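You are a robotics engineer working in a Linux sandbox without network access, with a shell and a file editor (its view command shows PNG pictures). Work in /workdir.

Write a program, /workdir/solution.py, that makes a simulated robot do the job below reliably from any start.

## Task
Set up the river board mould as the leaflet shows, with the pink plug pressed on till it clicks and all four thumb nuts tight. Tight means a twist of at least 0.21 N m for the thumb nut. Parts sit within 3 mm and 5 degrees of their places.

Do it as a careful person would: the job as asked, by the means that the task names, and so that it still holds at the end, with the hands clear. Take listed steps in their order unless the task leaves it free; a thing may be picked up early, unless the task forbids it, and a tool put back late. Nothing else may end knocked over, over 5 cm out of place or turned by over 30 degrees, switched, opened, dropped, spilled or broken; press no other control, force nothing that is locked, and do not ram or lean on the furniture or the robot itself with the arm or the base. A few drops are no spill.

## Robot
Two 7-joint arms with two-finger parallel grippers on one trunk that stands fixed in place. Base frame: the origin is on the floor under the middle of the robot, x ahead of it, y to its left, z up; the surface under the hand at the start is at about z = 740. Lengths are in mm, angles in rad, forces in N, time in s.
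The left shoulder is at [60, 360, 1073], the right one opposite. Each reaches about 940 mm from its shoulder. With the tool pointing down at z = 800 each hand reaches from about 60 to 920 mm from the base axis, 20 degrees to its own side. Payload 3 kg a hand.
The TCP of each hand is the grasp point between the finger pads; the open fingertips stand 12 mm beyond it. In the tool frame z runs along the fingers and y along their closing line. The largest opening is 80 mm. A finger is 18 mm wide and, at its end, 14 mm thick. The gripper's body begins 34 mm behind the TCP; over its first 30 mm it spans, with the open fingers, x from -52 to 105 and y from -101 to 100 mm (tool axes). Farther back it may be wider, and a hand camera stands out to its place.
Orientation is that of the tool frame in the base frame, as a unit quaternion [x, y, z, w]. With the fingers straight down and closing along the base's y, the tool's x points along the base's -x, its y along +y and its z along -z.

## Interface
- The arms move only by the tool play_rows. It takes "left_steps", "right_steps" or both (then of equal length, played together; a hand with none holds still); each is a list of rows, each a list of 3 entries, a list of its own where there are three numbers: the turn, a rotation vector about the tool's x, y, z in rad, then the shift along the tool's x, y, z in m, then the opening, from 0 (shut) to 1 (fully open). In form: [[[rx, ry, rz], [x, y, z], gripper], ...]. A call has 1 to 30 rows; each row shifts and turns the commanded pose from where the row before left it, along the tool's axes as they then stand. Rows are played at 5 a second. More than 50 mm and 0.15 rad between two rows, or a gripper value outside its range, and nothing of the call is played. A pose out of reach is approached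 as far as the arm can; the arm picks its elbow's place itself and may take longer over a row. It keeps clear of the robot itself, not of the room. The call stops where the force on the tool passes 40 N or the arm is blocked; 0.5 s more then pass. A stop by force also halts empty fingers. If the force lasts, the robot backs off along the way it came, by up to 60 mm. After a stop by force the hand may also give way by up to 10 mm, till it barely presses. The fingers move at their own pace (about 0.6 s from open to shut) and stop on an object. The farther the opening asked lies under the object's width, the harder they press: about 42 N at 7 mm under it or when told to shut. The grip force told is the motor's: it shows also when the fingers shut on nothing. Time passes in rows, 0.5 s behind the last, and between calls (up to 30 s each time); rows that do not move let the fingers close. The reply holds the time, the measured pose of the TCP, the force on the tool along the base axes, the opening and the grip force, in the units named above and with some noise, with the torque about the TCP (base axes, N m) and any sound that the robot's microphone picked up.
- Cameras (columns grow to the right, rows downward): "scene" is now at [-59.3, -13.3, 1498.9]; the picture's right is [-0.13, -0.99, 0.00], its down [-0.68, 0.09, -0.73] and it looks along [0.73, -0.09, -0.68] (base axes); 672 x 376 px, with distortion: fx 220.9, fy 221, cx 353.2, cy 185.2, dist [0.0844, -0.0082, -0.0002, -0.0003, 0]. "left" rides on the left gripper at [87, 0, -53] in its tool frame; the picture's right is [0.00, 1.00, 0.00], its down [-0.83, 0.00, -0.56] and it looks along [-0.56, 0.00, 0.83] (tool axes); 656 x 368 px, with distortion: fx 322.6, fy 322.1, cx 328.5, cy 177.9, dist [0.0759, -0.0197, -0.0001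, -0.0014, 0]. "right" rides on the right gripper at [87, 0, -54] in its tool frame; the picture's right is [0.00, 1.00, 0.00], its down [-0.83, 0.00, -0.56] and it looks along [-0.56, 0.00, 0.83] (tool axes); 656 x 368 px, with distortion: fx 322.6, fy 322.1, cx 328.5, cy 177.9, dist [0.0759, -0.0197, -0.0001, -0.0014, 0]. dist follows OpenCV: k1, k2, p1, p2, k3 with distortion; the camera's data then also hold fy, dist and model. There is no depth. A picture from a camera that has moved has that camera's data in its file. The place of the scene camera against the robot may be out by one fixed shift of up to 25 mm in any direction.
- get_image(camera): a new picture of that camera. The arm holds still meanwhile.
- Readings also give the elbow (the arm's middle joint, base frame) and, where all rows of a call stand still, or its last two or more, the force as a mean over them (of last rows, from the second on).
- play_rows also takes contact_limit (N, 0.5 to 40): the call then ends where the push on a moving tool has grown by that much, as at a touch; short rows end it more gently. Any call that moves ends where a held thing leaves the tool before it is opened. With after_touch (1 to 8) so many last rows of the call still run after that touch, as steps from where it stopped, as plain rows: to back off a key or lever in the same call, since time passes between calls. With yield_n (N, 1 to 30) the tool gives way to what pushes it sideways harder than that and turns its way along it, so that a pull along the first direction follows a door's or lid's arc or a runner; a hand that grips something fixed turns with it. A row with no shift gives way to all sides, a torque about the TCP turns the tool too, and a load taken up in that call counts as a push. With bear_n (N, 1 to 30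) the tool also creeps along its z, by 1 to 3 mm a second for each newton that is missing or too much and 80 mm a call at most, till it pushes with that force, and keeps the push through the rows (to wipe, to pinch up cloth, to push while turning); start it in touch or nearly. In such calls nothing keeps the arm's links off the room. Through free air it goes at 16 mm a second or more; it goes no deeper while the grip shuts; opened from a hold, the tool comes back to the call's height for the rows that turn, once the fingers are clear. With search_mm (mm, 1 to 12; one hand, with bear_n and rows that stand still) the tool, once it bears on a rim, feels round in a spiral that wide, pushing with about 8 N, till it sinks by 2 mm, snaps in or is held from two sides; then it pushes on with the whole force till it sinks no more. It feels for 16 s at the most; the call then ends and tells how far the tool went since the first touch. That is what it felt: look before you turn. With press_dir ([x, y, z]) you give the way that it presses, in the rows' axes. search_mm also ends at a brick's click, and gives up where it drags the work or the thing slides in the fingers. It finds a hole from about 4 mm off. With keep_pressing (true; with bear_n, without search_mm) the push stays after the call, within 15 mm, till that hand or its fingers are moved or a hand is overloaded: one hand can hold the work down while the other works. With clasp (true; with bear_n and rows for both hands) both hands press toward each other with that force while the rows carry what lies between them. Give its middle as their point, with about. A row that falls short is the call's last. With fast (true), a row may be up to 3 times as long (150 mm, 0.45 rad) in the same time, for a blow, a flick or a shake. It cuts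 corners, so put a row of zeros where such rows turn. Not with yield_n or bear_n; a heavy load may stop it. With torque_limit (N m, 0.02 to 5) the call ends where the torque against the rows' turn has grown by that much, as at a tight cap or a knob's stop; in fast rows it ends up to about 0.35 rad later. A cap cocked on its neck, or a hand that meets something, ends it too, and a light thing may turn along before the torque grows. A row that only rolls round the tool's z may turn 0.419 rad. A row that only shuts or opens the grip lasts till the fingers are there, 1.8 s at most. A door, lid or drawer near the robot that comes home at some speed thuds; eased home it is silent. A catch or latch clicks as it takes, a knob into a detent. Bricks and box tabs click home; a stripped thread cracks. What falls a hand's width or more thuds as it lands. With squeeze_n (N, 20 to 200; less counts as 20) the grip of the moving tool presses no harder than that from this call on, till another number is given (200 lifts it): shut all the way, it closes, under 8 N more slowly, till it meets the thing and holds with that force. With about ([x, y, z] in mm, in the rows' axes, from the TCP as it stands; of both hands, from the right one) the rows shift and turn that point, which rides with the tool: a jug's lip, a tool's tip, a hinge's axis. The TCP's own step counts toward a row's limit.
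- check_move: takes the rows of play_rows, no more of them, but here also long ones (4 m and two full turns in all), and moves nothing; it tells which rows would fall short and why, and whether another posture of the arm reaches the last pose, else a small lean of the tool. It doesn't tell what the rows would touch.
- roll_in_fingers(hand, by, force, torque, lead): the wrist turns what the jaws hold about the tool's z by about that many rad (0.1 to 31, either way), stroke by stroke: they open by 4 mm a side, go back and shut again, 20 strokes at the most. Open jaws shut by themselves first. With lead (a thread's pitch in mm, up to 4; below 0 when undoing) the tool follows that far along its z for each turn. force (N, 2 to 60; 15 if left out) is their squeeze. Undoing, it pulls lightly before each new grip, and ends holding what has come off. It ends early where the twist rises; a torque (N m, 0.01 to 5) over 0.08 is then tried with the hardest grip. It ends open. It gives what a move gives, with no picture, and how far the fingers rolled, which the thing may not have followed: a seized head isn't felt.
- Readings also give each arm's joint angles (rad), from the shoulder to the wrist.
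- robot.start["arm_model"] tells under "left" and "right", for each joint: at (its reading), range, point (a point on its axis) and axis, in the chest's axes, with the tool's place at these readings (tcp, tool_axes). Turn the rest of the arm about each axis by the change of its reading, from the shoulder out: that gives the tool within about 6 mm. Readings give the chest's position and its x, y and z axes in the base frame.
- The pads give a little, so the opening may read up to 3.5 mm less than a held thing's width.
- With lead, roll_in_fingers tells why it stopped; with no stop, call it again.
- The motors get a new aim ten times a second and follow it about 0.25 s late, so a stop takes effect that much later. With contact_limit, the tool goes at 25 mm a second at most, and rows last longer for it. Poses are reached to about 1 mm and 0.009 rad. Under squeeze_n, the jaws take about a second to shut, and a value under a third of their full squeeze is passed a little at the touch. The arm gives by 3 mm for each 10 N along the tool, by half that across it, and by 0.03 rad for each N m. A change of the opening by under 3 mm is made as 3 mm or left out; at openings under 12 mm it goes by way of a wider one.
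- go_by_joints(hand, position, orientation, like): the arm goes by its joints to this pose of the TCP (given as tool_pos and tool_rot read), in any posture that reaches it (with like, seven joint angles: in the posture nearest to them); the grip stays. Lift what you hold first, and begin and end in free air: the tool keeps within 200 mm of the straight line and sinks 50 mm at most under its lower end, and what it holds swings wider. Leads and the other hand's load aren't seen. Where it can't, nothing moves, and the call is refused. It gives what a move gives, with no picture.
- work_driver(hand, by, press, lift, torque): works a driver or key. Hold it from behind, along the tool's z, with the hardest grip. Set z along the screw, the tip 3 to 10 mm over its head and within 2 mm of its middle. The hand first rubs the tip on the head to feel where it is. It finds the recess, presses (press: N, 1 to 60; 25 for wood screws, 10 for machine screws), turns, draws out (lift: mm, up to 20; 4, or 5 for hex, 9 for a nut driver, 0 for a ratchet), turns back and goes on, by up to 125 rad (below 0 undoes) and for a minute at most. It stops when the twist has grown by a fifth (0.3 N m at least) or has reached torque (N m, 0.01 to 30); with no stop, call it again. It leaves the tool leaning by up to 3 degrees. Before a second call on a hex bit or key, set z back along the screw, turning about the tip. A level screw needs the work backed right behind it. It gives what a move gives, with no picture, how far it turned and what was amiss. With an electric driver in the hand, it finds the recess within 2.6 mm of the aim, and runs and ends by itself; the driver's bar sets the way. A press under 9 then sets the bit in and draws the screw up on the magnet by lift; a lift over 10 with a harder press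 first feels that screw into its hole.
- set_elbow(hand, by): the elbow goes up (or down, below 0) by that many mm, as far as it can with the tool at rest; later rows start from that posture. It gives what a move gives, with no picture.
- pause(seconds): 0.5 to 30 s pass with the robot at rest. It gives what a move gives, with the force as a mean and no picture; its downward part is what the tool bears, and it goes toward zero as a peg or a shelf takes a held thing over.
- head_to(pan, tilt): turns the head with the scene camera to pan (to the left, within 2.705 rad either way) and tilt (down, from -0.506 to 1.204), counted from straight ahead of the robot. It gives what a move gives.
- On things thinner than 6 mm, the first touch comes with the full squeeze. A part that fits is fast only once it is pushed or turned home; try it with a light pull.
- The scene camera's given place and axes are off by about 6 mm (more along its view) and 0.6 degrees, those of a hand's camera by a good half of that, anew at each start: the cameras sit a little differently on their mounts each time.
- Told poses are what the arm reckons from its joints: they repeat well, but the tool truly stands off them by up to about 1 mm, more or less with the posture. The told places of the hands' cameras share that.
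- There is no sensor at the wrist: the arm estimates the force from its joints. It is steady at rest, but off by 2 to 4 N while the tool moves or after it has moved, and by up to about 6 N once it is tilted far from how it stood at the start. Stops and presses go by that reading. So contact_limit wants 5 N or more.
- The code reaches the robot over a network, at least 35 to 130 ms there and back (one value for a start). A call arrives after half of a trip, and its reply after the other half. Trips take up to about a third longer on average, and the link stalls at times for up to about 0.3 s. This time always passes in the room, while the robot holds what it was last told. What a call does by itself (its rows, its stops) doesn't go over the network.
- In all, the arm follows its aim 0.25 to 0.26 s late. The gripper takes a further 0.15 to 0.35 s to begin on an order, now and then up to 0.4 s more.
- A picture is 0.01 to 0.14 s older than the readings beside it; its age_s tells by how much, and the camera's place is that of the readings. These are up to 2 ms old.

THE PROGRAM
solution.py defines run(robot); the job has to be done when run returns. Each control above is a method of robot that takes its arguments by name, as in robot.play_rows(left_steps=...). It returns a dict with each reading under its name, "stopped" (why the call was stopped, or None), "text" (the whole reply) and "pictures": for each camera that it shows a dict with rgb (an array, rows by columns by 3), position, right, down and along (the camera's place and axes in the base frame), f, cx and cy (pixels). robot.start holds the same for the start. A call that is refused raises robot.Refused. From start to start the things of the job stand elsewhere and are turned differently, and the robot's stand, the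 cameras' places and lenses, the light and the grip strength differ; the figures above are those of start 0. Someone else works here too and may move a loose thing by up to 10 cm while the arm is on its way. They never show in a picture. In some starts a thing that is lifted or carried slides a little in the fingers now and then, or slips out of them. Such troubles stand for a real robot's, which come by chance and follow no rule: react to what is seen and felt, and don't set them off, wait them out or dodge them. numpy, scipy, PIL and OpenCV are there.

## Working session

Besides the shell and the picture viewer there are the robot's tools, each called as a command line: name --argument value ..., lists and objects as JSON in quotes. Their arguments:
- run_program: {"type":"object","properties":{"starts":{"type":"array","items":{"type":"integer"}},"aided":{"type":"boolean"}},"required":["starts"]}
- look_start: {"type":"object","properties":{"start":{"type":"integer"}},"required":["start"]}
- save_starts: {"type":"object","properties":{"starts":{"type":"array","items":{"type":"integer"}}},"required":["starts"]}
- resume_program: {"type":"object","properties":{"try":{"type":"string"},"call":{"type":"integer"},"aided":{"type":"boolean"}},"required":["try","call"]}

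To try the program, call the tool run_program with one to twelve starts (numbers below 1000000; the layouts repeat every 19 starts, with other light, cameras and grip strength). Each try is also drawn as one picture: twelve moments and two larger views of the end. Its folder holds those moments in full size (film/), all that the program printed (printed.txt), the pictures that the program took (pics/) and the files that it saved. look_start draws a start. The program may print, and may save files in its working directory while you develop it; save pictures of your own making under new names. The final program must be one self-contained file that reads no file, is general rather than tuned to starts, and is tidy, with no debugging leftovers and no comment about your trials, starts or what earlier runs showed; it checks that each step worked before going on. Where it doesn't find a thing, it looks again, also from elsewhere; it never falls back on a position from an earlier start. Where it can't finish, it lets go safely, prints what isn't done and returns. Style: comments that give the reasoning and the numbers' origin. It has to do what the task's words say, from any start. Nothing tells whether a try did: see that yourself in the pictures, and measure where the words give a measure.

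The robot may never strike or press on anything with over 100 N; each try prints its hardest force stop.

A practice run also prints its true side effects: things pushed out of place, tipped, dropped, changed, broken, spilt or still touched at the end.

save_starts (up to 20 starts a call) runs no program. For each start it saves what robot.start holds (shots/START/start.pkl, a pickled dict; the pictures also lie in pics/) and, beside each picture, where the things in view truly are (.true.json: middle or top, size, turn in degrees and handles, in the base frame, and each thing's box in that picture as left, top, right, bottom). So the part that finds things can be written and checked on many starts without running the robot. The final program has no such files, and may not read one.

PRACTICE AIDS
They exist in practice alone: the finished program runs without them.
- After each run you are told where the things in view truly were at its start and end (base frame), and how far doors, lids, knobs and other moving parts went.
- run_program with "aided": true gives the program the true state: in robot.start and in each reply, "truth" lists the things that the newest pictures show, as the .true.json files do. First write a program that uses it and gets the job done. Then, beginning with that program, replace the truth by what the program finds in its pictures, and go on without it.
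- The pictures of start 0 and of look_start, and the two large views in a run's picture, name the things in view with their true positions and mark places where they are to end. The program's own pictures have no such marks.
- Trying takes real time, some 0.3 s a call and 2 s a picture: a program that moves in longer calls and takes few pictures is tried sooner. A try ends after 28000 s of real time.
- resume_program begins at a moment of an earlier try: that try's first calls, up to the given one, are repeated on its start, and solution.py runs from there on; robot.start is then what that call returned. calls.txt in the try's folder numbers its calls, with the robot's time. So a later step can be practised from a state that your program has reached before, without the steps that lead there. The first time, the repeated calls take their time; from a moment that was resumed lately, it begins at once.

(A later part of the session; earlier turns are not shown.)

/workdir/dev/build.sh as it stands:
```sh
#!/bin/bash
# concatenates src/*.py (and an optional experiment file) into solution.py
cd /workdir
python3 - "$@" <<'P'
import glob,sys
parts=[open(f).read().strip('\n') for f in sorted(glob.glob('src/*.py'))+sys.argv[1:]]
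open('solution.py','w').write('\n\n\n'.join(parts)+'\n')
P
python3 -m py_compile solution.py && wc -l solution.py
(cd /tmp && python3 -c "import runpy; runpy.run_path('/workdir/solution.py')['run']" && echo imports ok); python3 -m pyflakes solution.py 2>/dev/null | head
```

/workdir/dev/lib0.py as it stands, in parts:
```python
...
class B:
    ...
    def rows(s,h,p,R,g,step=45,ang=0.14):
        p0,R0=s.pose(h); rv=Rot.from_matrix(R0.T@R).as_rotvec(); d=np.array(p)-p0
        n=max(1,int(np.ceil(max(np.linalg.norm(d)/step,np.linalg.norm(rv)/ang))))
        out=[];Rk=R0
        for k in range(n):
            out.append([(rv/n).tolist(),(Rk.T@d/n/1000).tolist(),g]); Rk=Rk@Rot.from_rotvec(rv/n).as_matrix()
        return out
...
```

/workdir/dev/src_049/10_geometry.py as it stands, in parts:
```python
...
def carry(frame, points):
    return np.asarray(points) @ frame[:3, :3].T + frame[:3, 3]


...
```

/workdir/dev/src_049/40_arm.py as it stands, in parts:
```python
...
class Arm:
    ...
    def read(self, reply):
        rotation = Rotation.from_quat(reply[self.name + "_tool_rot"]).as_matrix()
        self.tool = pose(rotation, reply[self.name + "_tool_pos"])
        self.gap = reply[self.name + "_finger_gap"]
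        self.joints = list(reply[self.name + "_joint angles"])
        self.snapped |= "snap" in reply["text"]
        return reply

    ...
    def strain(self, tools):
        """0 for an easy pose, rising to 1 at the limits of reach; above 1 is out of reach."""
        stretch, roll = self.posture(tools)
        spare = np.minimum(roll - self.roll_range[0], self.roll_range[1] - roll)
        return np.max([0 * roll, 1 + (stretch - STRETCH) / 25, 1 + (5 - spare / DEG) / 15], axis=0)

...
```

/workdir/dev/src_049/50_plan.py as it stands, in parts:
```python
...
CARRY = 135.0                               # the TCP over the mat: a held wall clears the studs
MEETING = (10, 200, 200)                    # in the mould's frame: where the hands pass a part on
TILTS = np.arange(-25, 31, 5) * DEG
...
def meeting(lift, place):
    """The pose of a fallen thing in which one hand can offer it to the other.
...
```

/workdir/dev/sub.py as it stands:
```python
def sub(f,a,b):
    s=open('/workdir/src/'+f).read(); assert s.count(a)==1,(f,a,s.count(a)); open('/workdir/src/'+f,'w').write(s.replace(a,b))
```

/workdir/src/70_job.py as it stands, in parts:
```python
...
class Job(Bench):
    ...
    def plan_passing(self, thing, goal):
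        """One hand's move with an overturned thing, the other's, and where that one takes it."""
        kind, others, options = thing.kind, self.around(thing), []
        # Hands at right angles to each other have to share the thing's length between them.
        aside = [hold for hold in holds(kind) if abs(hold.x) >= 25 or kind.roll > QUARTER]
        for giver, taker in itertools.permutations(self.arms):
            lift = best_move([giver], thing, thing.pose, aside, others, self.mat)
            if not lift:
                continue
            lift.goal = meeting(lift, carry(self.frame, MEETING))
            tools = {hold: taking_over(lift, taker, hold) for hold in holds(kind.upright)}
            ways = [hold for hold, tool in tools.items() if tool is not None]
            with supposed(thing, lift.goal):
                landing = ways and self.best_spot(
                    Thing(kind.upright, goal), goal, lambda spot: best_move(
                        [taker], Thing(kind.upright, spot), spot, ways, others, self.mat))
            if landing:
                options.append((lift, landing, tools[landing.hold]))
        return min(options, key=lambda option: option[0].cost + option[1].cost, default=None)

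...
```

```bash
cd /workdir; python3 - <<'P'
import sys; sys.path.insert(0,'dev')
from sub import sub
sub('50_plan.py','MEETING = (10, 200, 200)                    #','MEETING = (-30, 200, 200)                   #')
sub('70_job.py','''            lift.goal = meeting(lift, carry(self.frame, MEETING))
''','''            lift.goal = meeting(lift, carry(self.frame, MEETING))
            if giver.strain(lift.goal @ lift.grasp) >= 1:
                continue
''')
P
dev/build.sh; python3 dev/i6.py go;  dev/build.sh dev/log.py dev/x3.py dev/x15.py
```

```text
2041 solution.py
imports ok
044_start78 13s
  lift left -25 0 cost 0.7 offer [649.97  57.55 962.23] [  0. -45.   0.] (np.float64(524.2496641712677), np.float64(0.22619813913572973))
  take right 30 0 cost 0.8 [704.97  40.58 969.3 ] [ 0. 45. -0.] (np.float64(608.7510703804929), np.float64(-0.31480818241616415)) spot [  40. -220.    0.    0.    0.    0.]
044_start83 4s
  lift right -25 0 cost 0.6 offer [665.69  35.99 962.1 ] [ 0. 45. -0.] (np.float64(570.5921295218437), np.float64(-0.32128603444089254))
  take left 30 0 cost 1.0 [720.69  54.02 968.11] [  0. -45.  -0.] (np.float64(593.518932242564), np.float64(0.2119379507264343)) spot [ 40. 220.   0.   0.   0.   0.]
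044_start87 7s
  lift left 25 0 cost 0.7 offer [724.37  76.95 963.53] [ -0. -45.  -0.] (np.float64(592.0498681084125), np.float64(0.18273564978792312))
  take right -30 0 cost 0.8 [669.37  59.98 970.6 ] [-0. 45. -0.] (np.float64(584.537007684565), np.float64(-0.3528654880284092)) spot [  40. -260.    0.    0.    0.    0.]
044_start88 21s
  lift right -10 0 cost 0.5 offer [673.98  59.04 955.28] [ 0. 90. -0.] (np.float64(577.7175221775507), np.float64(0.18937360477225784))
  take left 20 0 cost 4.6 [643.98  79.04 953.34] [ -0. -90.  -0.] (np.float64(513.60595488457), np.float64(-0.202035354888511)) spot [-50. 260.   0.   0.   0. 180.]
2159 solution.py
imports ok
```

resume_program --try "044_start88" --call 115

```text
start 88: the program ran to its end; ended at 548 s after 95 calls; force stops 0; side effects: none; picture: runs/051_start88/film.png
truly, at the start (base frame, mm): mould base middle [706.0, -121.0, 792.0], turned -87.0 degrees; long wall middle [740.0, 68.0, 770.0], turned -177.0 degrees; end wall middle [803.0, 200.0, 770.0], turned -87.0 degrees; walnut slab middle [712.0, 129.0, 762.0], turned 3.0 degrees; press block middle [653.0, 192.0, 760.0], turned -87.0 degrees; clamp bar middle [774.0, 254.0, 765.0], turned -87.0 degrees; long wall middle [762.0, -304.0, 770.0], turned 3.0 degrees; end wall middle [839.0, -429.0, 770.0], turned -87.0 degrees; maple slab middle [741.0, -368.0, 762.0], turned -177.0 degrees; press block middle [690.0, -437.0, 760.0], turned -87.0 degrees; clamp bar middle [818.0, -485.0, 765.0], turned -87.0 degrees; thick washer middle [736.0, 310.0, 761.0], turned -87.0 degrees; thick washer middle [801.0, 314.0, 761.0], turned -87.0 degrees; thick washer middle [786.0, -545.0, 761.0], turned -87.0 degrees; thick washer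 middle [851.0, -541.0, 761.0], turned -87.0 degrees; thumb nut middle [647.0, 248.0, 760.0], turned 3.0 degrees
truly, at the end (base frame, mm): mould base middle [707.0, -121.0, 792.0], turned -87.0 degrees; long wall middle [740.0, 68.0, 770.0], turned -177.0 degrees; end wall middle [803.0, 200.0, 770.0], turned -87.0 degrees; walnut slab middle [671.0, -122.0, 782.0], turned -86.0 degrees; press block middle [653.0, 192.0, 760.0], turned -87.0 degrees; clamp bar middle [774.0, 254.0, 765.0], turned -87.0 degrees; long wall middle [762.0, -304.0, 770.0], turned 3.0 degrees; end wall middle [839.0, -429.0, 770.0], turned -87.0 degrees; maple slab middle [740.0, -119.0, 782.0], turned 93.0 degrees; press block middle [690.0, -437.0, 760.0], turned -87.0 degrees; clamp bar middle [818.0, -485.0, 765.0], turned -87.0 degrees; thick washer middle [736.0, 310.0, 761.0], turned -87.0 degrees; thick washer middle [801.0, 314.0, 761.0], turned -87.0 degrees; thick washer middle [786.0, -545.0, 761.0], turned -87.0 degrees; thick washer middle [851.0, -541.0, 761.0], turned -87.0 degrees; thumb nut middle [647.0, 248.0, 760.0], turned 3.0 degrees
Not done: 2 x long wall not put in; 2 x end wall not put in; 2 x press block not put in; 2 x clamp bar not put in; 4 x washer not put in; 4 x thumb nut not put in.
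```

```bash
cd /workdir; cut -c1-200 runs/051_start88/log.txt | grep -A48 "==== PASS" | grep -v "image\|^  fit" | head -60; echo "044_start78 148 long wall" > dev/which.txt
```

```text
# ==== PASS maple slab 180.0 [ 41.55 -40.55  20.7   -0.    -0.   -79.3 ] right -10 0.0 25 0.0 [-50. 260.   0.   0.   0. 180.]
33 play {right: 17} t 389.9 [ 744.3 -148.6  886.7] F [-0.5 -1.3 -0.4] J [-0.1  0.8  0.5]  gap 45.7 0.0  
35 play {right: 4} t 391.5 [ 744.5 -148.6  819.9] F [-0.5 -1.9 -0.8] J [-0.   0.9  0.4]  gap 45.7 0.1  
37 play {right: 10, contact_limit: 10} t 394.3 [ 743.6 -148.1  791.9] F [-0.9 -1.  -1.1] J [-0.   0.9  0.4]  gap 45.7 0.0  stops so far: 1, the hardest at 40 N
38 play {right: 3} t 395.8 [ 743.7 -148.1  791.9] F [-0.8 -1.  -1.2] J [-0.   0.9  0.4]  gap 36.2 34.8  
39 play {right: 10} t 398.4 [ 743.8 -148.6  887.3] F [-0.4 -1.8 -2.6] J [-0.1  0.8  0.5]  gap 36.2 34.6  
# held [ 1.77 -0.01  0.31  0.06  0.21  0.03] sup 0.98 0.98
41 play {right: 30} t 405.2 [ 551.2 -206.6  997.1] F [-1.4 -2.2 -1.4] J [-0.2  0.   0.3]  gap 36.2 35.9  
42 play {right: 14} t 408.6 [673.7  59.  956.1] F [-0.9 -2.7 -0.5] J [-0.1  0.8  0.6]  gap 36.2 34.9  
# held [1.72 0.13 0.15 0.09 0.24 0.01] sup 0.98 0.98
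44 play {left: 18} t 413.1 [637.7 114.2 954.4] F [ 1.4 -0.8  1.8] J [ 0.1  0.6 -0. ]  gap 57.0 0.0  
45 play {left: 11, contact_limit: 10} t 415.9 [637.6  79.5 954.5] F [0.6 2.  2.6] J [ 0.1  0.6 -0. ]  gap 57.0 0.0  stops so far: 1, the hardest at 40 N
46 play {left: 3} t 417.5 [637.5  79.7 954.3] F [0.7 0.5 4.3] J [ 0.1  0.6 -0. ]  gap 40.6 34.3  
47 play {right: 3} t 419.0 [673.8  58.8 956.3] F [-1.  -2.8  0.6] J [-0.1  0.8  0.6]  gap 52.1 0.1  
48 play {right: 5} t 420.6 [674.  -61.6 955.9] F [ 0.4 -2.6  1. ] J [-0.3  0.7  0.5]  gap 52.1 0.1  
49 play {right: 15} t 424.2 [ 438.7 -450.  1032.9] F [ 0.5  0.  -1.1] J [-0.5 -0.5  0.3]  gap 52.1 0.1  
50 go_b {hand: right, position: [440.1, -450.1, 1033.0], like: [0.1, 0.11, 0.05, 2.0, -0.01, 1.03, 0.15], orientation: [0.0, 1.0, 0.0, 0.0]} t 425.1 [ 439.7 -449.7 1033.3] F [ 0.8 -0.5 -1. ] J [-0.5 -
51 play {left: 20} t 429.7 [ 440.6  450.2 1033.3] F [ 0.   0.1 -0.9] J [-0.1 -0.4 -0.2]  gap 40.2 33.0  
52 play {left: 24} t 435.1 [616.7 133.3 786.1] F [-0.2  1.8 -1.4] J [0.3 0.6 0.1]  gap 40.2 33.7  
53 play {left: 9, contact_limit: 8} t 437.6 [616.9 133.6 773.5] F [-1.   0.4  1.7] J [0.3 0.6 0.1]  gap 40.2 33.0  stops so far: 1, the hardest at 40 N
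54 play {left: 3} t 439.0 [616.8 133.6 772.6] F [-1.7 -0.6  0.1] J [0.3 0.6 0.1]  gap 46.2 0.0  
55 play {left: 9} t 441.4 [616.8 133.8 887.7] F [-0.5  1.7 -2. ] J [0.3 0.4 0.1]  gap 46.2 0.0  
56 play {left: 12} t 444.4 [ 440.9  449.5 1034. ] F [-0.7  1.5 -0.8] J [-0.1 -0.4 -0.1]  gap 46.2 0.1  
57 play {right: 10} t 447.1 [ 741.3 -396.3  977.5] F [-0.7 -2.  -1.5] J [-0.3  0.6  0.4]  gap 80.0 0.0  
59 play {right: 15} t 450.8 [ 805.4 -447.9  978. ] F [ 1.1 -0.6 -1.9] J [-0.5  0.8  0.5]  gap 80.0 0.1  
61 play {right: 13} t 454.2 [ 766.3 -243.8  983.3] F [ 0.7 -1.9 -0.6] J [-0.6  0.6  0.9]  gap 80.0 0.0  
63 play {right: 28} t 460.6 [ 439.8 -450.7 1032.9] F [ 0.2 -0.8 -0.8] J [-0.8 -0.5  0.6]  gap 80.0 0.0  
64 go_b {hand: right, position: [440.1, -450.1, 1033.0], like: [0.1, 0.11, 0.05, 2.0, -0.01, 1.03, 0.15], orientation: [0.0, 1.0, 0.0, 0.0]} t 461.9 [ 439.6 -449.9 1032.9] F [ 0.  -1.  -0.3] J [-0.5 -
65 play {left: 13} t 465.1 [708.8 156.  974.7] F [-0.9 -0.1 -0.3] J [0.2 0.6 0.1]  gap 80.0 0.1  
67 play {left: 15} t 468.9 [763.5 215.6 974.2] F [-0.6  0.5 -1.1] J [0.  0.6 0.3]  gap 80.0 0.0  
69 play {left: 13} t 472.3 [751.4  17.5 979.4] F [-0.1  1.4 -1.6] J [0.1 0.7 0.5]  gap 80.0 0.0  
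71 play {left: 28} t 478.7 [ 440.1  450.1 1033.5] F [-1.  -0.9  0.1] J [-0.3 -0.4  0.1]  gap 80.0 0.1  
# stock 45s [ 707.07 -120.45  752.13    0.      0.      3.5 ] {} [ 2.86  0.1  -1.87  0.07  0.35  0.33] [ 2.93 -1.24 -4.56 -0.15 -0.15 -0.29]
```

View /workdir/runs/051_start88/film.png

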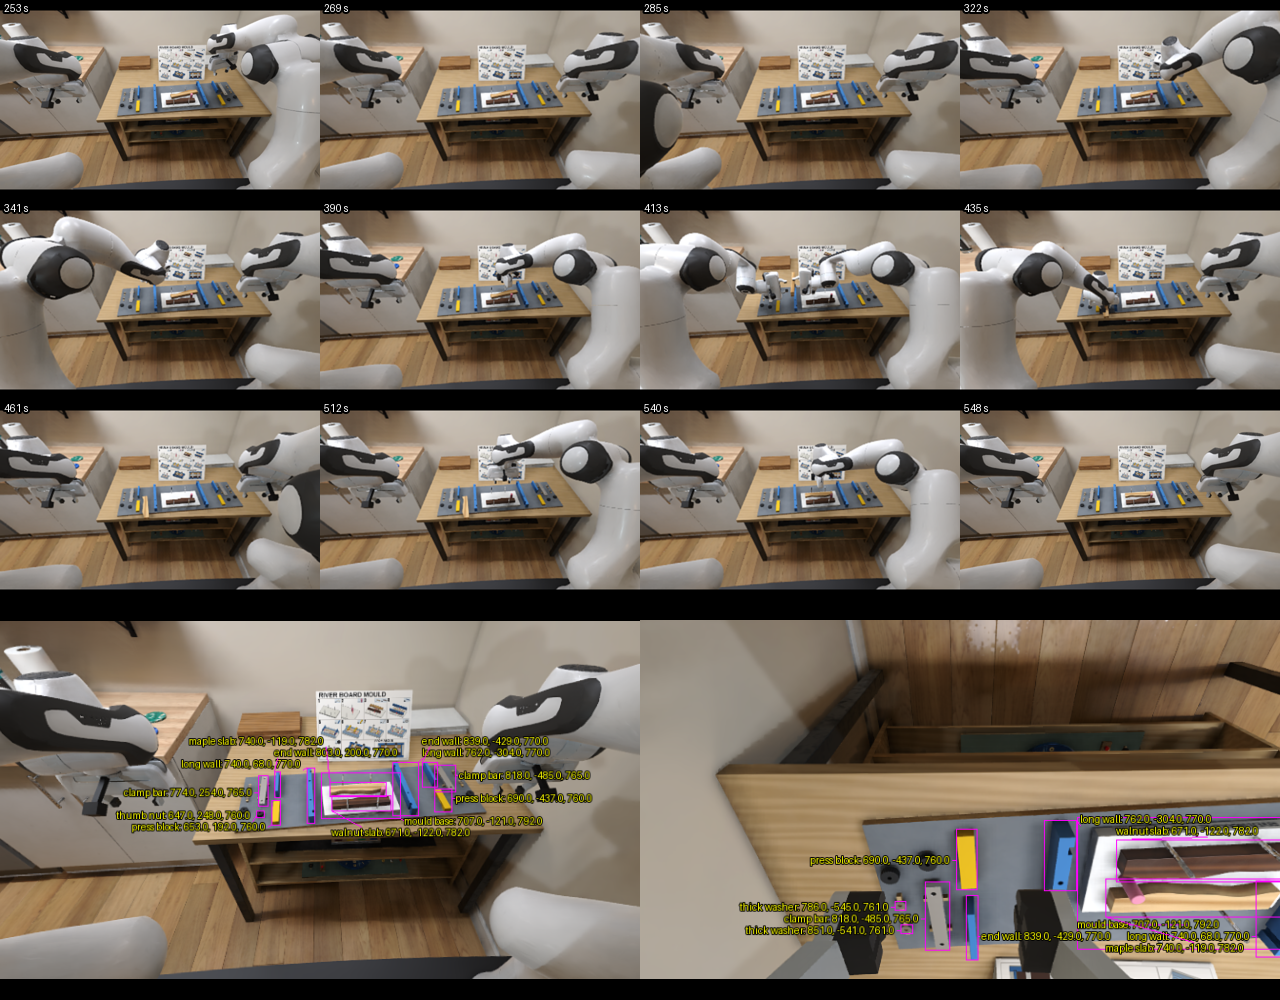

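resume_program --try "044_start78" --call 148

```text
start 78: the program ran to its end; ended at 588 s after 98 calls; force stops 0; side effects: none; picture: runs/052_start78/film.png
truly, at the start (base frame, mm): mould base middle [703.0, -154.0, 792.0], turned -91.0 degrees; long wall middle [750.0, 31.0, 770.0], turned 179.0 degrees; end wall middle [821.0, 160.0, 770.0], turned -91.0 degrees; walnut slab middle [725.0, 94.0, 762.0], turned -1.0 degrees; press block middle [671.0, 161.0, 760.0], turned -91.0 degrees; clamp bar middle [797.0, 215.0, 765.0], turned -91.0 degrees; long wall middle [746.0, -340.0, 770.0], turned -1.0 degrees; end wall middle [815.0, -470.0, 770.0], turned -91.0 degrees; maple slab middle [721.0, -404.0, 762.0], turned 179.0 degrees; press block middle [665.0, -469.0, 760.0], turned -91.0 degrees; clamp bar middle [790.0, -525.0, 765.0], turned -91.0 degrees; thick washer middle [762.0, 273.0, 761.0], turned -91.0 degrees; thick washer middle [827.0, 273.0, 761.0], turned -91.0 degrees; thick washer middle [754.0, -583.0, 761.0], turned -91.0 degrees; thick washer middle [819.0, -583.0, 761.0], turned -91.0 degrees; thumb nut middle [669.0, 218.0, 760.0], turned -1.0 degrees
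truly, at the end (base frame, mm): mould base middle [703.0, -154.0, 792.0], turned -91.0 degrees; long wall middle [636.0, -154.0, 790.0], turned 89.0 degrees; end wall middle [821.0, 160.0, 770.0], turned -91.0 degrees; walnut slab middle [668.0, -153.0, 782.0], turned -91.0 degrees; press block middle [671.0, 161.0, 760.0], turned -91.0 degrees; clamp bar middle [797.0, 215.0, 765.0], turned -91.0 degrees; long wall middle [771.0, -155.0, 790.0], turned 89.0 degrees; end wall middle [815.0, -470.0, 770.0], turned -91.0 degrees; maple slab middle [740.0, -155.0, 782.0], turned 89.0 degrees; press block middle [665.0, -469.0, 760.0], turned -91.0 degrees; clamp bar middle [790.0, -525.0, 765.0], turned -91.0 degrees; thick washer middle [754.0, -583.0, 761.0], turned -91.0 degrees; thumb nut middle [669.0, 218.0, 760.0], turned -1.0 degrees; thumb nut middle [692.0, 277.0, 760.0], turned -1.0 degrees; thumb nut middle [662.0, -526.0, 760.0], turned -1.0 degrees; thumb nut middle [684.0, -585.0, 760.0], turned -1.0 degrees
Not done: 2 x end wall not put in; 2 x press block not put in; 2 x clamp bar not put in; 4 x washer not put in; 4 x thumb nut not put in.
```

```bash
cd /workdir; cp -r src dev/src_052; dev/build.sh dev/log.py dev/x3.py; cat dev/dg.sh
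```

```text
2134 solution.py
imports ok
#!/bin/bash
# short digest of runs: dev/dg.sh 017
for d in /workdir/runs/$1*; do f=$d/log.txt; echo "$(basename $d): go_by $(grep -c '^[0-9]* go_b' $f) reach $(grep -c REACH $f) maxJ3 $(grep -o 'J \[[^]]*\]' $f | tr -d 'J[]' | awk '{a=$3<0?-$3:$3; if(a>m)m=a} END{print m}') tight $(grep -c 'tight True' $f) $(grep -c 'heard.*thud' $f) thuds"
grep -n "^# \(TROUBLE\|lowered F\|checked F\|tight F\)\|REFUSED\|Error\|left the tool" $f | sed 's/  */ /g; s/F \[.*stopped in/../; s/; the commanded pose is now the measured one//' | cut -c1-140; done
```

run_program --starts '[89,90]'

```text
start 89: the program ran to its end; ended at 1750 s after 595 calls; force stops 0; side effects: none; picture: runs/053_start89/film.png
truly, at the start (base frame, mm): mould base middle [709.0, -176.0, 792.0], turned -91.0 degrees; long wall middle [759.0, 9.0, 770.0], turned 179.0 degrees; end wall middle [832.0, 136.0, 770.0], turned -91.0 degrees; walnut slab middle [736.0, 72.0, 762.0], turned -1.0 degrees; press block middle [682.0, 140.0, 760.0], turned -91.0 degrees; clamp bar middle [809.0, 192.0, 765.0], turned -91.0 degrees; long wall middle [750.0, -363.0, 770.0], turned -1.0 degrees; end wall middle [817.0, -494.0, 770.0], turned -91.0 degrees; maple slab middle [723.0, -426.0, 762.0], turned 179.0 degrees; press block middle [667.0, -490.0, 760.0], turned -91.0 degrees; clamp bar middle [790.0, -548.0, 765.0], turned -91.0 degrees; thick washer middle [775.0, 251.0, 761.0], turned -91.0 degrees; thick washer middle [840.0, 249.0, 761.0], turned -91.0 degrees; thick washer middle [754.0, -605.0, 761.0], turned -91.0 degrees; thick washer middle [819.0, -607.0, 761.0], turned -91.0 degrees; thumb nut middle [681.0, 197.0, 760.0],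 turned -1.0 degrees
truly, at the end (base frame, mm): mould base middle [709.0, -176.0, 792.0], turned -91.0 degrees; long wall middle [641.0, -175.0, 790.0], turned -92.0 degrees; end wall middle [712.0, -60.0, 790.0], turned -91.0 degrees; walnut slab middle [674.0, -175.0, 782.0], turned -91.0 degrees; press block middle [707.0, -231.0, 800.0], turned -91.0 degrees; clamp bar middle [710.0, -120.0, 813.0], turned -92.0 degrees; long wall middle [776.0, -177.0, 790.0], turned 88.0 degrees; end wall middle [706.0, -292.0, 790.0], turned -91.0 degrees; maple slab middle [742.0, -177.0, 782.0], turned 88.0 degrees; press block middle [710.0, -120.0, 800.0], turned -91.0 degrees; clamp bar middle [707.0, -230.0, 813.0], turned -91.0 degrees; thick washer middle [643.0, -119.0, 819.0], turned -138.0 degrees; thick washer middle [641.0, -229.0, 819.0], turned -137.0 degrees; thick washer middle [777.0, -122.0, 819.0], turned -55.0 degrees; thick washer middle [775.0, -232.0, 819.0], turned -8.0 degrees; thumb nut middle [643.0, -119.0, 829.0], turned -62.0 degrees
Trying again: the walnut slab is not where it was.
Trying again: the part slipped out of the right hand.
Trying again: the part slipped out of the left hand.
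The mould is set up.

start 90: the program ran to its end; ended at 1592 s after 544 calls; force stops 0; side effects: none; picture: runs/053_start90/film.png
truly, at the start (base frame, mm): mould base middle [712.0, -151.0, 792.0], turned -92.0 degrees; long wall middle [765.0, 33.0, 770.0], turned 178.0 degrees; end wall middle [840.0, 159.0, 770.0], turned -92.0 degrees; walnut slab middle [743.0, 97.0, 762.0], turned -2.0 degrees; press block middle [690.0, 165.0, 760.0], turned -92.0 degrees; clamp bar middle [817.0, 215.0, 765.0], turned -92.0 degrees; long wall middle [750.0, -338.0, 770.0], turned -2.0 degrees; end wall middle [814.0, -470.0, 770.0], turned -92.0 degrees; maple slab middle [722.0, -401.0, 762.0], turned 178.0 degrees; press block middle [664.0, -464.0, 760.0], turned -92.0 degrees; clamp bar middle [787.0, -524.0, 765.0], turned -92.0 degrees; thick washer middle [785.0, 275.0, 761.0], turned -92.0 degrees; thick washer middle [850.0, 272.0, 761.0], turned -92.0 degrees; thick washer middle [750.0, -581.0, 761.0], turned -92.0 degrees; thick washer middle [815.0, -583.0, 761.0], turned -92.0 degrees; thumb nut middle [690.0, 223.0, 760.0], turned -2.0 degrees
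truly, at the end (base frame, mm): mould base middle [710.0, -151.0, 792.0], turned -93.0 degrees; long wall middle [643.0, -149.0, 790.0], turned -93.0 degrees; end wall middle [716.0, -36.0, 790.0], turned -93.0 degrees; walnut slab middle [675.0, -149.0, 782.0], turned -93.0 degrees; press block middle [713.0, -96.0, 800.0], turned -93.0 degrees; clamp bar middle [713.0, -96.0, 813.0], turned -93.0 degrees; long wall middle [778.0, -155.0, 790.0], turned 87.0 degrees; end wall middle [705.0, -267.0, 790.0], turned -93.0 degrees; maple slab middle [744.0, -153.0, 782.0], turned 87.0 degrees; press block middle [707.0, -206.0, 800.0], turned -93.0 degrees; clamp bar middle [707.0, -207.0, 813.0], turned -93.0 degrees; thick washer middle [646.0, -93.0, 819.0], turned -123.0 degrees; thick washer middle [641.0, -202.0, 819.0], turned -138.0 degrees; thick washer middle [779.0, -100.0, 819.0], turned -70.0 degrees; thick washer middle [775.0, -209.0, 819.0], turned -58.0 degrees; thumb nut middle [780.0, -100.0, 829.0], turned -155.0 degrees
Trying again: the press block lies off its place.
The mould is set up.
```

```bash
cd /workdir; dev/dg.sh 053; python3 - <<'P'
import glob,re,collections
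C=collections.Counter(); N=0; rows=[]
for d in sorted(glob.glob('runs/0*')):
    try: L=open(d+'/log.txt').read().split('\n')
    except: continue
    if int(d[5:8])<25 or not any(l.startswith('# gains') for l in L): continue
    N+=1; cur=None
    for i,l in enumerate(L):
        m=re.match(r'# ==== (STAGE |PASS |DRAG |PUSH )?([a-z]+( [a-z]+)?)',l)
        if m: cur=m[2]
        if 'left the tool' in l:
            z=re.search(r't [\d.]+ \[([^\]]*)\]',l)[1].split(); C[cur]+=1; rows.append((cur,d[5:],round(float(z[2])-752)))
print(N,C)
for k in C: print(k,[(r[1].replace('_start','/'),r[2]) for r in rows if r[0]==k])
P
```

```text
053_start89: go_by 7 reach 0 maxJ3 0.8 tight 4 2 thuds
75:# TROUBLE take the walnut slab is not where it was
622:367 play {right: 20} t 710.6 [ 757.9 -336.4 886.6] .. row 13 (right hand): the held thing left the tool heard: thud
623:# TROUBLE fit_part the part slipped out of the right hand
876:529 play {left: 19} t 1455.8 [710.5 186.1 886.8] .. row 5 (left hand): the held thing left the tool heard: thud
877:# TROUBLE set_down the part slipped out of the left hand
053_start90: go_by 3 reach 0 maxJ3 0.8 tight 4 0 thuds
371:# checked False press block [ 0. 3.07 0.11 -0. -0. -1.14] sup 0.76
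372:# TROUBLE fit_part the press block lies off its place
59 Counter({'end wall': 11, 'long wall': 7, 'thumb nut': 6, 'maple slab': 5, 'clamp bar': 5, 'washer': 4, 'press block': 4, 'walnut slab': 1})
long wall [('025/10', 65), ('025/9', 76), ('035/61', 87), ('044/78', 132), ('044/86', 116), ('044/87', 73), ('044/87', 133)]
end wall [('025/10', 72), ('025/10', 135), ('025/9', 135), ('035/58', 136), ('035/61', 131), ('035/62', 71), ('035/63', 65), ('041/74', 137), ('041/74', 96), ('044/82', 80), ('044/83', 136)]
maple slab [('025/13', 134), ('027/36', 109), ('041/72', 135), ('044/79', 52), ('044/88', 136)]
clamp bar [('027/36', 110), ('031/40', 114), ('035/58', 100), ('041/67', 133), ('041/72', 81)]
washer [('027/36', 134), ('031/40', 132), ('035/63', 135), ('053/89', 135)]
thumb nut [('031/40', 135), ('031/40', 134), ('035/56', 52), ('041/74', 134), ('044/82', 135), ('053/89', 135)]
press block [('031/43', 92), ('034/50', 134), ('035/56', 134), ('035/58', 62)]
walnut slab [('035/63', 114)]
```

```bash
cd /workdir; cat src/30_vision.py src/35_search.py
```

```text
# ---------------------------------------------------------------- seeing
# Things are measured by fitting their models to the edges in the hand cameras' pictures.

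class View:
    """A picture with the pose at which it was taken: the tool's, or else the head camera's."""

    def __init__(self, arm, picture):
        self.arm = arm
        if arm:                             # shapes ride on the tool, each at a pose of its own
            self.tool, self.riders = arm.tool, [(finger_shape(round(arm.gap), 1.0), np.eye(4))]
        else:
            axes = [picture[axis] for axis in ("right", "down", "along")]
            self.tool = pose(np.transpose(axes), picture["position"])
        self.focal = np.array([picture["f"], picture["fy"]])
        self.centre = np.array([picture["cx"], picture["cy"]])
        self.lens = picture["dist"]
        self.image = cv2.GaussianBlur(picture["rgb"].astype(np.float32), (0, 0), 0.7)
        self.size = np.array(self.image.shape[1::-1])
        self.nudge = np.eye(4)              # this posture's own error, where it is known

    @property
    def camera(self):
        return self.tool @ self.nudge @ self.arm.mount if self.arm else self.tool

    def project(self, points):
        """Pixels of points in the base frame; far off the picture for those it cannot show."""
        local = carry(inverse(self.camera), points)
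        depth = np.maximum(local[..., 2], 1.0)
        x, y = np.clip(local[..., 0] / depth, -1.5, 1.5), np.clip(local[..., 1] / depth, -1.5, 1.5)
        k1, k2, p1, p2, k3 = self.lens
        r2 = x * x + y * y
        gain = 1 + r2 * (k1 + r2 * (k2 + r2 * k3))
        bent = np.stack([x * gain + 2 * p1 * x * y + p2 * (r2 + 2 * x * x),
                         y * gain + 2 * p2 * x * y + p1 * (r2 + 2 * y * y)], axis=-1)
        return bent * self.focal + self.centre

    def contains(self, pixels, border=5):
        return np.all((pixels > border) & (pixels < self.size - border), axis=-1)

    def sample(self, pixels):
        pixels = pixels.astype(np.float32)
        colours = cv2.remap(self.image, pixels[..., 0], pixels[..., 1], cv2.INTER_LINEAR,
                            borderMode=cv2.BORDER_REPLICATE)
        return colours * self.arm.gain if self.arm else colours

    def shows(self, points, thing, others):
        """Which points on a thing are not hidden by itself, the hand or other things."""
        eye = self.camera[:3, 3]
        into = inverse(thing.pose)
        shown = ~thing.shape.hides(carry(into, eye), carry(into, points), -0.4)
        # An edge close beside another thing's outline is as good as hidden, but one that only
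        # touches that thing is not: so the others are grown and the points drawn toward the eye.
        drawn = points + 3 * unit(eye - points)
        for shape, frame in [(shape, self.tool @ held) for shape, held in self.riders] + [
                (other.shape, other.pose) for other in others if other is not thing]:
            into = inverse(frame)
            shown &= ~shape.hides(carry(into, eye), carry(into, drawn), 0.6)
        return shown


class Profiles:
    """The picture's edge strength across each visible edge sample of a thing."""

    STEP = 0.5                              # px between the values of a profile
    FAINT = 7.0                             # grey levels a px; the grain stays under that

    def __init__(self, view, thing, others, reach):
        eye = view.camera[:3, 3]
        edges = thing.shape.seen_from(carry(inverse(thing.pose), eye))
        edges = edges[view.contains(view.project(carry(thing.pose, edges[:, 0])))]
        points, vectors = carry(thing.pose, edges[:, 0]), edges[:, 1:6] @ thing.pose[:3, :3].T
        pixels = view.project(points)
        tangent = unit(view.project(points + 0.1 * vectors[:, 0]) - pixels)
        normal = tangent[:, ::-1] * [1, -1]
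        keep = view.shows(points, thing, others)
        for face in (1, 2):                 # the two edges of a face seen edge on run together
            width = abs(dot(view.project(points + vectors[:, face + 2]) - pixels, normal))
            keep &= (width > 3) | (width < 0.7) | (dot(vectors[:, face], eye - points) < 0)
        edges, points, pixels, tangent, normal = (
            values[keep] for values in (edges, points, pixels, tangent, normal))
        self.view, self.count, self.points, self.local = view, len(points), points, edges[:, 0]
        # px across the edge for a mm of shift along each base axis, and for a twist of the thing
        self.rate = np.stack([dot(view.project(points + 0.05 * axis) - pixels, normal) / 0.05
                              for axis in np.eye(3)], axis=-1)
        self.jacobian = self.twist_rate(thing.pose)
        # The models are good to a tenth of a millimetre, which counts close to the camera.
        self.slack = np.hypot(edges[:, 6, 0], 0.1) * norm(self.rate, axis=1)
        half = int(reach / self.STEP) + 2
        self.offsets = np.arange(-half, half + 1) * self.STEP
        self.strength = np.zeros((self.count, len(self.offsets)), np.float32)
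        if self.count:
            line = pixels[:, None] + normal[:, None] * self.offsets[:, None]
            colours = sum(view.sample(line + k * tangent[:, None]) for k in (-1, 0, 1)) / 3
            self.strength[:, 1:-1] = norm(colours[:, 2:] - colours[:, :-2], axis=2)

    def twist_rate(self, frame):
        """px across each edge for a twist of the thing in the axes of a frame."""
        rate = self.rate @ frame[:3, :3]
        return np.c_[rate, np.cross(carry(inverse(frame), self.points), rate)]

    def peaks(self):
        """From 0 to 1 at the strength's peaks: a strong edge counts little more than a fair one."""
        strength = self.strength
        top = (strength >= np.roll(strength, 1, 1)) & (strength >= np.roll(strength, -1, 1))
        return top * strength ** 2 / (strength ** 2 + (1.5 * self.FAINT) ** 2)

    def nearest(self, width):
        """The offset in px of the best edge near each sample, and its weight in a fit."""
        merit = self.peaks() * np.sqrt(self.strength) * np.exp(-0.5 * (self.offsets / width) ** 2)
        rows, best = np.arange(self.count), merit[:, 2:-2].argmax(axis=1) + 2
        before, peak, after = (self.strength[rows, best + k] for k in (-1, 0, 1))
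        bend = np.minimum(before - 2 * peak + after, -1e-3)
        offset = self.offsets[best] + self.STEP * np.clip(0.5 * (before - after) / bend, -1, 1)
        variance = 0.3 ** 2 + self.slack ** 2 + (0.6 * self.FAINT / (peak + 0.1)) ** 2
        weight = (merit[rows, best] > 0) / variance / (1 + (offset / width) ** 2 / variance) ** 2
        self.found = (peak > 0.7 * self.FAINT) & (abs(offset) < 1.2 + self.slack)
        return offset, weight / 4           # neighbouring samples share their errors


def best_twist(jacobian, peaks, spread):
    """The twist, within the spread, that lays the most edge samples on their profiles' peaks."""
    every = 1 + len(peaks) // 600
    jacobian, peaks = jacobian[::every] * spread / Profiles.STEP, peaks[::every].astype(np.float32)
    rows, middle = np.arange(len(peaks)), peaks.shape[1] // 2
    # Samples of a kind that is rare (the ends of a long part) count for more than the many others.
    share = dot(jacobian @ inverse(jacobian.T @ jacobian + np.eye(6)), jacobian)
    weight = np.sqrt(share) / np.sqrt(share).sum()

    def scores(trials, blur):
        kernel = np.exp(-0.5 * (np.arange(-12, 13) * Profiles.STEP / blur) ** 2)
        widened = np.max([np.roll(peaks, k - 12, 1) * v for k, v in enumerate(kernel)], axis=0)
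        columns = np.clip(np.rint(trials @ jacobian.T).astype(int) + middle, 0, 2 * middle)
        return widened[rows, columns] @ weight - 0.004 * dot(trials, trials)

    # From coarse to fine: each round scatters new trials about the best of the last.
    random = np.random.default_rng(0)
    trials = np.vstack([np.zeros(6), random.normal(size=(2500, 6)) * 1.2])
    for blur, keep in ((2.0, 60), (1.4, 30), (1.0, 15), (0.8, 1)):
        best = trials[np.argsort(-scores(trials, blur))[:keep]]
        scatter = inverse(jacobian.T @ jacobian / len(rows) / (3 * blur) ** 2 + 3 * np.eye(6))
        trials = np.vstack([best, best[random.integers(keep, size=1200)]
                            + random.multivariate_normal(np.zeros(6), scatter, 1200)])
    return best[0] * spread


def adjust(twists, spreads, terms):
    """One least-squares step for some twists, each expected to lie within its spread.

    A term holds the numbers of the twists that it depends on, the px across some edges for these
    twists, and the edges' offsets and weights.
    """
    scale = spreads.ravel()
    matrix, vector = np.eye(scale.size), -twists.ravel() / scale
    for numbers, jacobian, offset, weight in terms:
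        index = np.add.outer(6 * np.array(numbers), np.arange(6)).ravel()
        jacobian = jacobian * scale[index]
        matrix[np.ix_(index, index)] += jacobian.T * weight @ jacobian
        vector[index] += jacobian.T @ (weight * offset)
    return twists + spreads * np.linalg.solve(matrix, vector).reshape(-1, 6)


class Fit:
    """The motion that lays the edges of a group of things on those in some views.

    The spread says how far off the group may be: shifts and turns along the axes of the frame
    (the first thing's, if none is given). The other things have a little play against the first.
    The support is the share of the models' edges that the pictures then show.
    """

    PLAY = 0.3                              # mm; the holes are 0.6 to 2 mm wider than the studs

    def __init__(self, group, views, others, spread, frame=None):
        frame = group[0].pose if frame is None else frame
        others = [other for other in others if other not in group]
        spreads = np.array([spread] + [
            np.array([1, 1, 0.5, 1e-3, 1e-3, 2 / thing.kind.size[0] if thing.kind.period else 1e-6])
            * self.PLAY * (1e-3 if thing is group[0] else 1) for thing in group])
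        twists = np.zeros_like(spreads)
        self.support, self.views = 0.0, 0

        def place():
            self.twist = twists[0]
            self.motion = frame @ from_twist(self.twist) @ inverse(frame)
            self.poses = [self.motion @ thing.pose @ from_twist(own)
                          for thing, own in zip(group, twists[1:])]
            self.pose = self.poses[0]

        def measure(reach):
            place()
            trial = [Thing(thing.kind, where) for thing, where in zip(group, self.poses)]
            profiles = [(number, Profiles(view, thing, trial + others, reach))
                        for view in views for number, thing in enumerate(trial, 1)]
            return [(number, p, p.twist_rate(self.motion @ frame))
                    for number, p in profiles if p.count]

        seen = measure(1)
        if seen:
            jacobian = np.vstack([rate for _, _, rate in seen])
            wander = norm(jacobian * spread, axis=1).max()
            peaks = np.vstack([p.peaks() for _, p, _ in measure(min(3 * wander + 6, 60))])
            twists[0] = best_twist(jacobian, peaks, spreads[0])
        for width in (2.0, 1.5, 1.2, 1.0):
            seen = measure(3)
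            if not seen:
                break
            terms = [((0, number), np.c_[rate, p.jacobian], *p.nearest(width))
                     for number, p, rate in seen]
            twists = adjust(twists, spreads, terms)
            found = np.hstack([p.found for _, p, _ in seen])
            sharp = np.hstack([1 / (1 + 2 * p.slack) for _, p, _ in seen])
            self.support = found @ sharp / sharp.sum()
            self.views = len({p.view for _, p, _ in seen if p.count > 15})
        place()


def lying(kind, mm, degrees, height=0.6):
    """The spread of a thing that lies flat."""
    return [mm, mm, height, 0.05 * DEG, 0.05 * DEG, degrees * DEG if kind.period else 1e-6]


def plain(fit, kind):
    """Whether a thing is plainly there. Half of a model's edges may fit by chance; but the rounded
    plug and the knurled nut show fewer of theirs than the other parts do."""
    return fit.support > (0.55 if kind.upright in (PLUG, NUT) else 0.7)


def calibrate(views, things, widths):
    """Finds how the cameras sit on the hands, together with the poses of things that lie flat.

    From differently turned views the things agree only if the mounts are right. Each view may be
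    off by the arm's own error in that posture; the things share one error in height.
    """
    arms = list(dict.fromkeys(view.arm for view in views))
    blocks = arms + views + things + ["height"]
    # The robot's description has the mounts off by 4 mm and the arm by up to 1 mm.
    spreads = np.array([[4, 4, 4, DEG, DEG, DEG]] * len(arms)
                       + [[0.4, 0.4, 0.4, 0.08 * DEG, 0.08 * DEG, 0.08 * DEG]] * len(views)
                       + [[10, 10, 0.1, 1e-4, 1e-4, 5 * DEG]] * len(things)
                       + [[1e-3, 1e-3, 10, 1e-5, 1e-5, 1e-5]])
    twists = np.zeros((len(blocks), 6))
    twists[:len(arms + views)] = ([to_twist(inverse(MOUNT) @ arm.mount) for arm in arms]
                                  + [to_twist(view.nudge) for view in views])
    first = [thing.pose for thing in things]
    for width in widths:
        terms = []
        for view, thing in itertools.product(views, things):
            guess = thing.pose
            if width > 3:                   # far off as yet: let this view find the thing by itself
                thing.pose = Fit([thing], [view], things, [5, 5, 4, 1e-3, 1e-3, DEG]).pose
            p = Profiles(view, thing, things, 3)
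            if p.count:
                offset, weight = p.nearest(min(width, 2))
                offset += dot(p.rate, p.points - carry(guess, p.local))
                terms.append(([blocks.index(block) for block in (view.arm, view, thing, "height")],
                              np.c_[-p.twist_rate(view.camera), -p.twist_rate(view.tool),
                                    p.jacobian, p.twist_rate(np.eye(4))], offset, weight))
            thing.pose = guess
        twists = adjust(twists, spreads, terms)
        change = dict(zip(blocks, map(from_twist, twists)))
        for arm in arms:
            arm.mount = MOUNT @ change[arm]
        for view in views:
            view.nudge = change[view]
        for thing, frame in zip(things, first):
            thing.pose = shift(0, 0, change["height"][2, 3]) @ frame @ change[thing]
# ---------------------------------------------------------------- finding
# The pictures are laid onto the level plane of a part's top. Only what truly lies in that plane
# falls on the same spot in all of them, and there the top's outline and hue are looked for.

MAT_THICKNESS = 12
ON_THE_MAT = (-50, 131)                     # along the mould's x, a part's middle is well on it
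SEARCH = (330, 620)                         # how far from the base parts are looked for, along x, y


def plan_view(views, plane, xs, ys, kind):
    """For each cell of a plane: its edge's doubled angle as a vector, and how near its hue is."""
    points = carry(plane, np.stack([*np.meshgrid(xs, ys), np.zeros((len(ys), len(xs)))], axis=-1))
    total, seen = np.zeros((len(ys), len(xs), 3), np.float32), 0
    for view in views:
        pixels = view.project(points)
        colours = np.log(view.sample(pixels) + 5)
        dy, dx = np.gradient(colours, axis=(0, 1))
        edge = np.dstack([dot(dx, dx) - dot(dy, dy), 2 * dot(dx, dy)])
        edge /= norm(edge, axis=2, keepdims=True) + 0.07 ** 2     # a step of 7 % counts half
        miss = (colours[..., ::2] - colours[..., 1:2] - kind.hue) / kind.hue_spread
        distance = norm(points - view.camera[:3, 3], axis=2)      # near views are the sharp ones
        weight = (view.contains(pixels) * distance ** -4)[..., None]
        total += weight * np.dstack([edge, np.exp(-0.5 * dot(miss, miss))])
        seen += weight
    return total / (seen + 1e-20)


def candidates(kind, views, ground, half_size, cell, count):
    """The likeliest poses of a part that lies on a level ground, with their scores up to 1."""
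    edges = kind.shape.edges
    edges = edges[(abs(edges[:, 1, 2]) < 0.1) & (edges[:, 2, 2] > -0.5)]
    top = np.median(edges[:, 0, 2])
    edges = edges[abs(edges[:, 0, 2] - top) < 1]
    radius = norm(edges[:, 0, :2], axis=1).max()
    reach = int(radius / cell) + 2
    xs, ys = (cell * np.arange(-half // cell - reach, half // cell + reach) for half in half_size)
    plan = plan_view(views, ground @ shift(0, 0, top), xs, ys, kind).astype(np.float32)
    xs, ys = xs[reach:-reach], ys[reach:-reach]
    yaws = np.arange(0, kind.period or 1e-6, 2 * cell / radius)
    best, best_yaw = np.zeros((2, len(ys), len(xs)), np.float32)
    for yaw in yaws:
        points, out = (carry(turn(0, 0, yaw), v) for v in (edges[:, 0], np.cross(edges[:, 1], UP)))
        template = np.zeros((2 * reach + 1, 2 * reach + 1, 3), np.float32)
        for channel, where, value in ((0, points, out[:, 0] ** 2 - out[:, 1] ** 2),
                                      (1, points, 2 * out[:, 0] * out[:, 1]),
                                      (2, points - 1.5 * cell * out, 1)):
            column, row = np.rint(where[:, :2].T / cell).astype(int) + reach
            np.add.at(template[..., channel], (row, column), value / len(edges) / 2)
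        score = cv2.matchTemplate(plan, template, cv2.TM_CCORR)
        best_yaw[score > best] = yaw
        best = np.maximum(best, score)
    rows, columns = np.nonzero((best > 0) & (best == cv2.dilate(best, np.ones((7, 7)))))
    found = [(best[i, j], ground @ level(xs[j], ys[i], 0, best_yaw[i, j]))
             for i, j in zip(rows, columns)]
    return sorted(found, key=lambda candidate: -candidate[0])[:count]


def fits_between(thing, others, overlap=1.5):
    """Whether a thing can lie where it seems to, and is not one of the others seen again."""
    def same(other):                        # at a wrong height, it also seems to lie to one side
        apart = (other.pose - thing.pose)[:3, 3]
        return (other.kind.upright is thing.kind.upright
                and norm(apart) < 10 + min(abs(apart[2]), 25))

    return all(other.distance(thing.shape, thing.pose) > -overlap and not same(other)
               for other in others)


def can_rest(thing, mat, others):
    """Whether something bears a thing up; a part that the leaflet pictures would seem to float.

    A long part may have pushed others a little aside in its fall.
    """
    low = carry(thing.pose, thing.shape.skin)[:, 2].min() < mat[2, 3] + STICK.size[2] + 2
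    return (fits_between(thing, others, 5 if thing.kind.period else 1.5)
            and (low or not fits_between(thing, others, -4)))


def both_ways(kind, frame):
    """A rough outline does not tell a part from the same part turned round."""
    return [Thing(kind, frame @ turn(0, 0, yaw)) for yaw in kind.facings]


def find(kind, count, views, mat, known):
    """Up to so many parts of a kind on the mat, beside the things that are known.

    Bars and washers may lie on sticks, and a round part may have rolled off the mat. A part counts
    only if its whole model fits two views or more: its score and its support, each up to 1, have
    to average three quarters.
    """
    fits = []
    heights = [0] + [STICK.size[2]] * (kind in (BAR, WASHER)) + [-MAT_THICKNESS] * (not kind.period)
    for stance, height in itertools.product(kind.stances, heights):
        ground = mat @ shift(0, 0, height)
        for score, frame in candidates(stance, views, ground, SEARCH, 2, count + 14):
            if score > 0.45 and fits_between(Thing(stance, frame), known):
                for guess in both_ways(stance, frame):
                    fit = Fit([guess], views, known, lying(kind, 1.5, 1, 1.5))
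                    if fit.views > 1 and plain(fit, kind):
                        fits.append((score + fit.support, Thing(stance, fit.pose)))
    found = []
    for merit, thing in sorted(fits, key=lambda fit: -fit[0]):
        if merit > 1.5 and len(found) < count and fits_between(thing, known + found):
            found.append(thing)
    return found


def find_fallen(kind, views, mat, known):
    """A part that has fallen off the mat or onto other things, where it may lean; or None."""
    grounds = [mat @ shift(0, 0, height) for height in np.arange(-MAT_THICKNESS, BAR_TOP + 2, 5)]
    cell, guesses = 3 if kind.period else 2, []
    for stance in kind.stances:
        likely = [(score, frame) for ground in grounds
                  for score, frame in candidates(stance, views, ground, SEARCH, cell, 12)
                  if fits_between(Thing(stance, frame), known, 6)]
        for _, frame in sorted(likely, key=lambda guess: -guess[0])[:16]:
            guesses += both_ways(stance, frame)
    # A long part may have one end on a ledge, such as the mat's edge.
    lean = np.arctan((MAT_THICKNESS + 2) / kind.size[0]) if kind.period else 12 * DEG
    spread = np.array([2.5, 2.5, 3, 10 * DEG, lean, 2 * DEG if kind.period else 1e-6])
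    best, most = None, 0.7
    for thing in guesses:
        for share in (1, 0.6, 0.3):
            fit = Fit([thing], views, known, share * spread)
            thing.pose = fit.pose
        if lean_of(thing.pose) < 0.3 * lean:            # too little to tell from lying flat
            thing.pose = level(*thing.pose[:3, 3], yaw_of(thing.pose))
        if fit.support > most and fit.views > 1 and can_rest(thing, mat, known):
            best, most = thing, fit.support
    return best


def blots(kind, views, mat, height, known):
    """The likeliest spots at a height, on the mat or by it, that have a round part's size and hue.

    However the part lies, it shows as such a blot.
    """
    ground = mat @ shift(np.mean(ON_THE_MAT), 0, height)
    return [frame for _, frame in candidates(kind, views, ground, (130, 540), 2, 200)
            if fits_between(Thing(kind, frame), [t for t in known if t.kind is not STICK], 0)][:4]


def find_on_edge(kind, views, mat, known):
    """A washer or nut that stands free on its rim, or a washer that leans on its stick; or None.

    Against a stick it can lean by 26 to 63 degrees.
    """
    radius, half = kind.size[0] / 2, kind.size[2] / 2
    stances = [(QUARTER, 0), (QUARTER, -MAT_THICKNESS), (52 * DEG, 0), (35 * DEG, 0)]
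    best, most = None, 0.75
    for lean, floor in stances if kind is WASHER else stances[:2]:
        height = floor + radius * np.sin(lean) + half * np.cos(lean)
        spread = [3, 3, 0.5, 1e-3, 1e-3 + 8 * DEG * np.cos(lean), 10 * DEG]
        for blot, yaw in itertools.product(blots(kind, views, mat, height - half, known),
                                           np.arange(12) * 30 * DEG):
            middle = level(*blot[:2, 3], mat[2, 3] + height, yaw)
            thing = Thing(kind, middle @ turn(0, lean, 0) @ shift(0, 0, -half))
            fit = Fit([thing], views, known, spread, middle)
            thing.pose = fit.pose
            if (fit.support > most and fit.views > 2 and fits_between(thing, known)
                    and fits_between(thing, known, -2) == (lean == QUARTER)):
                best, most = thing, fit.support
    return best
```

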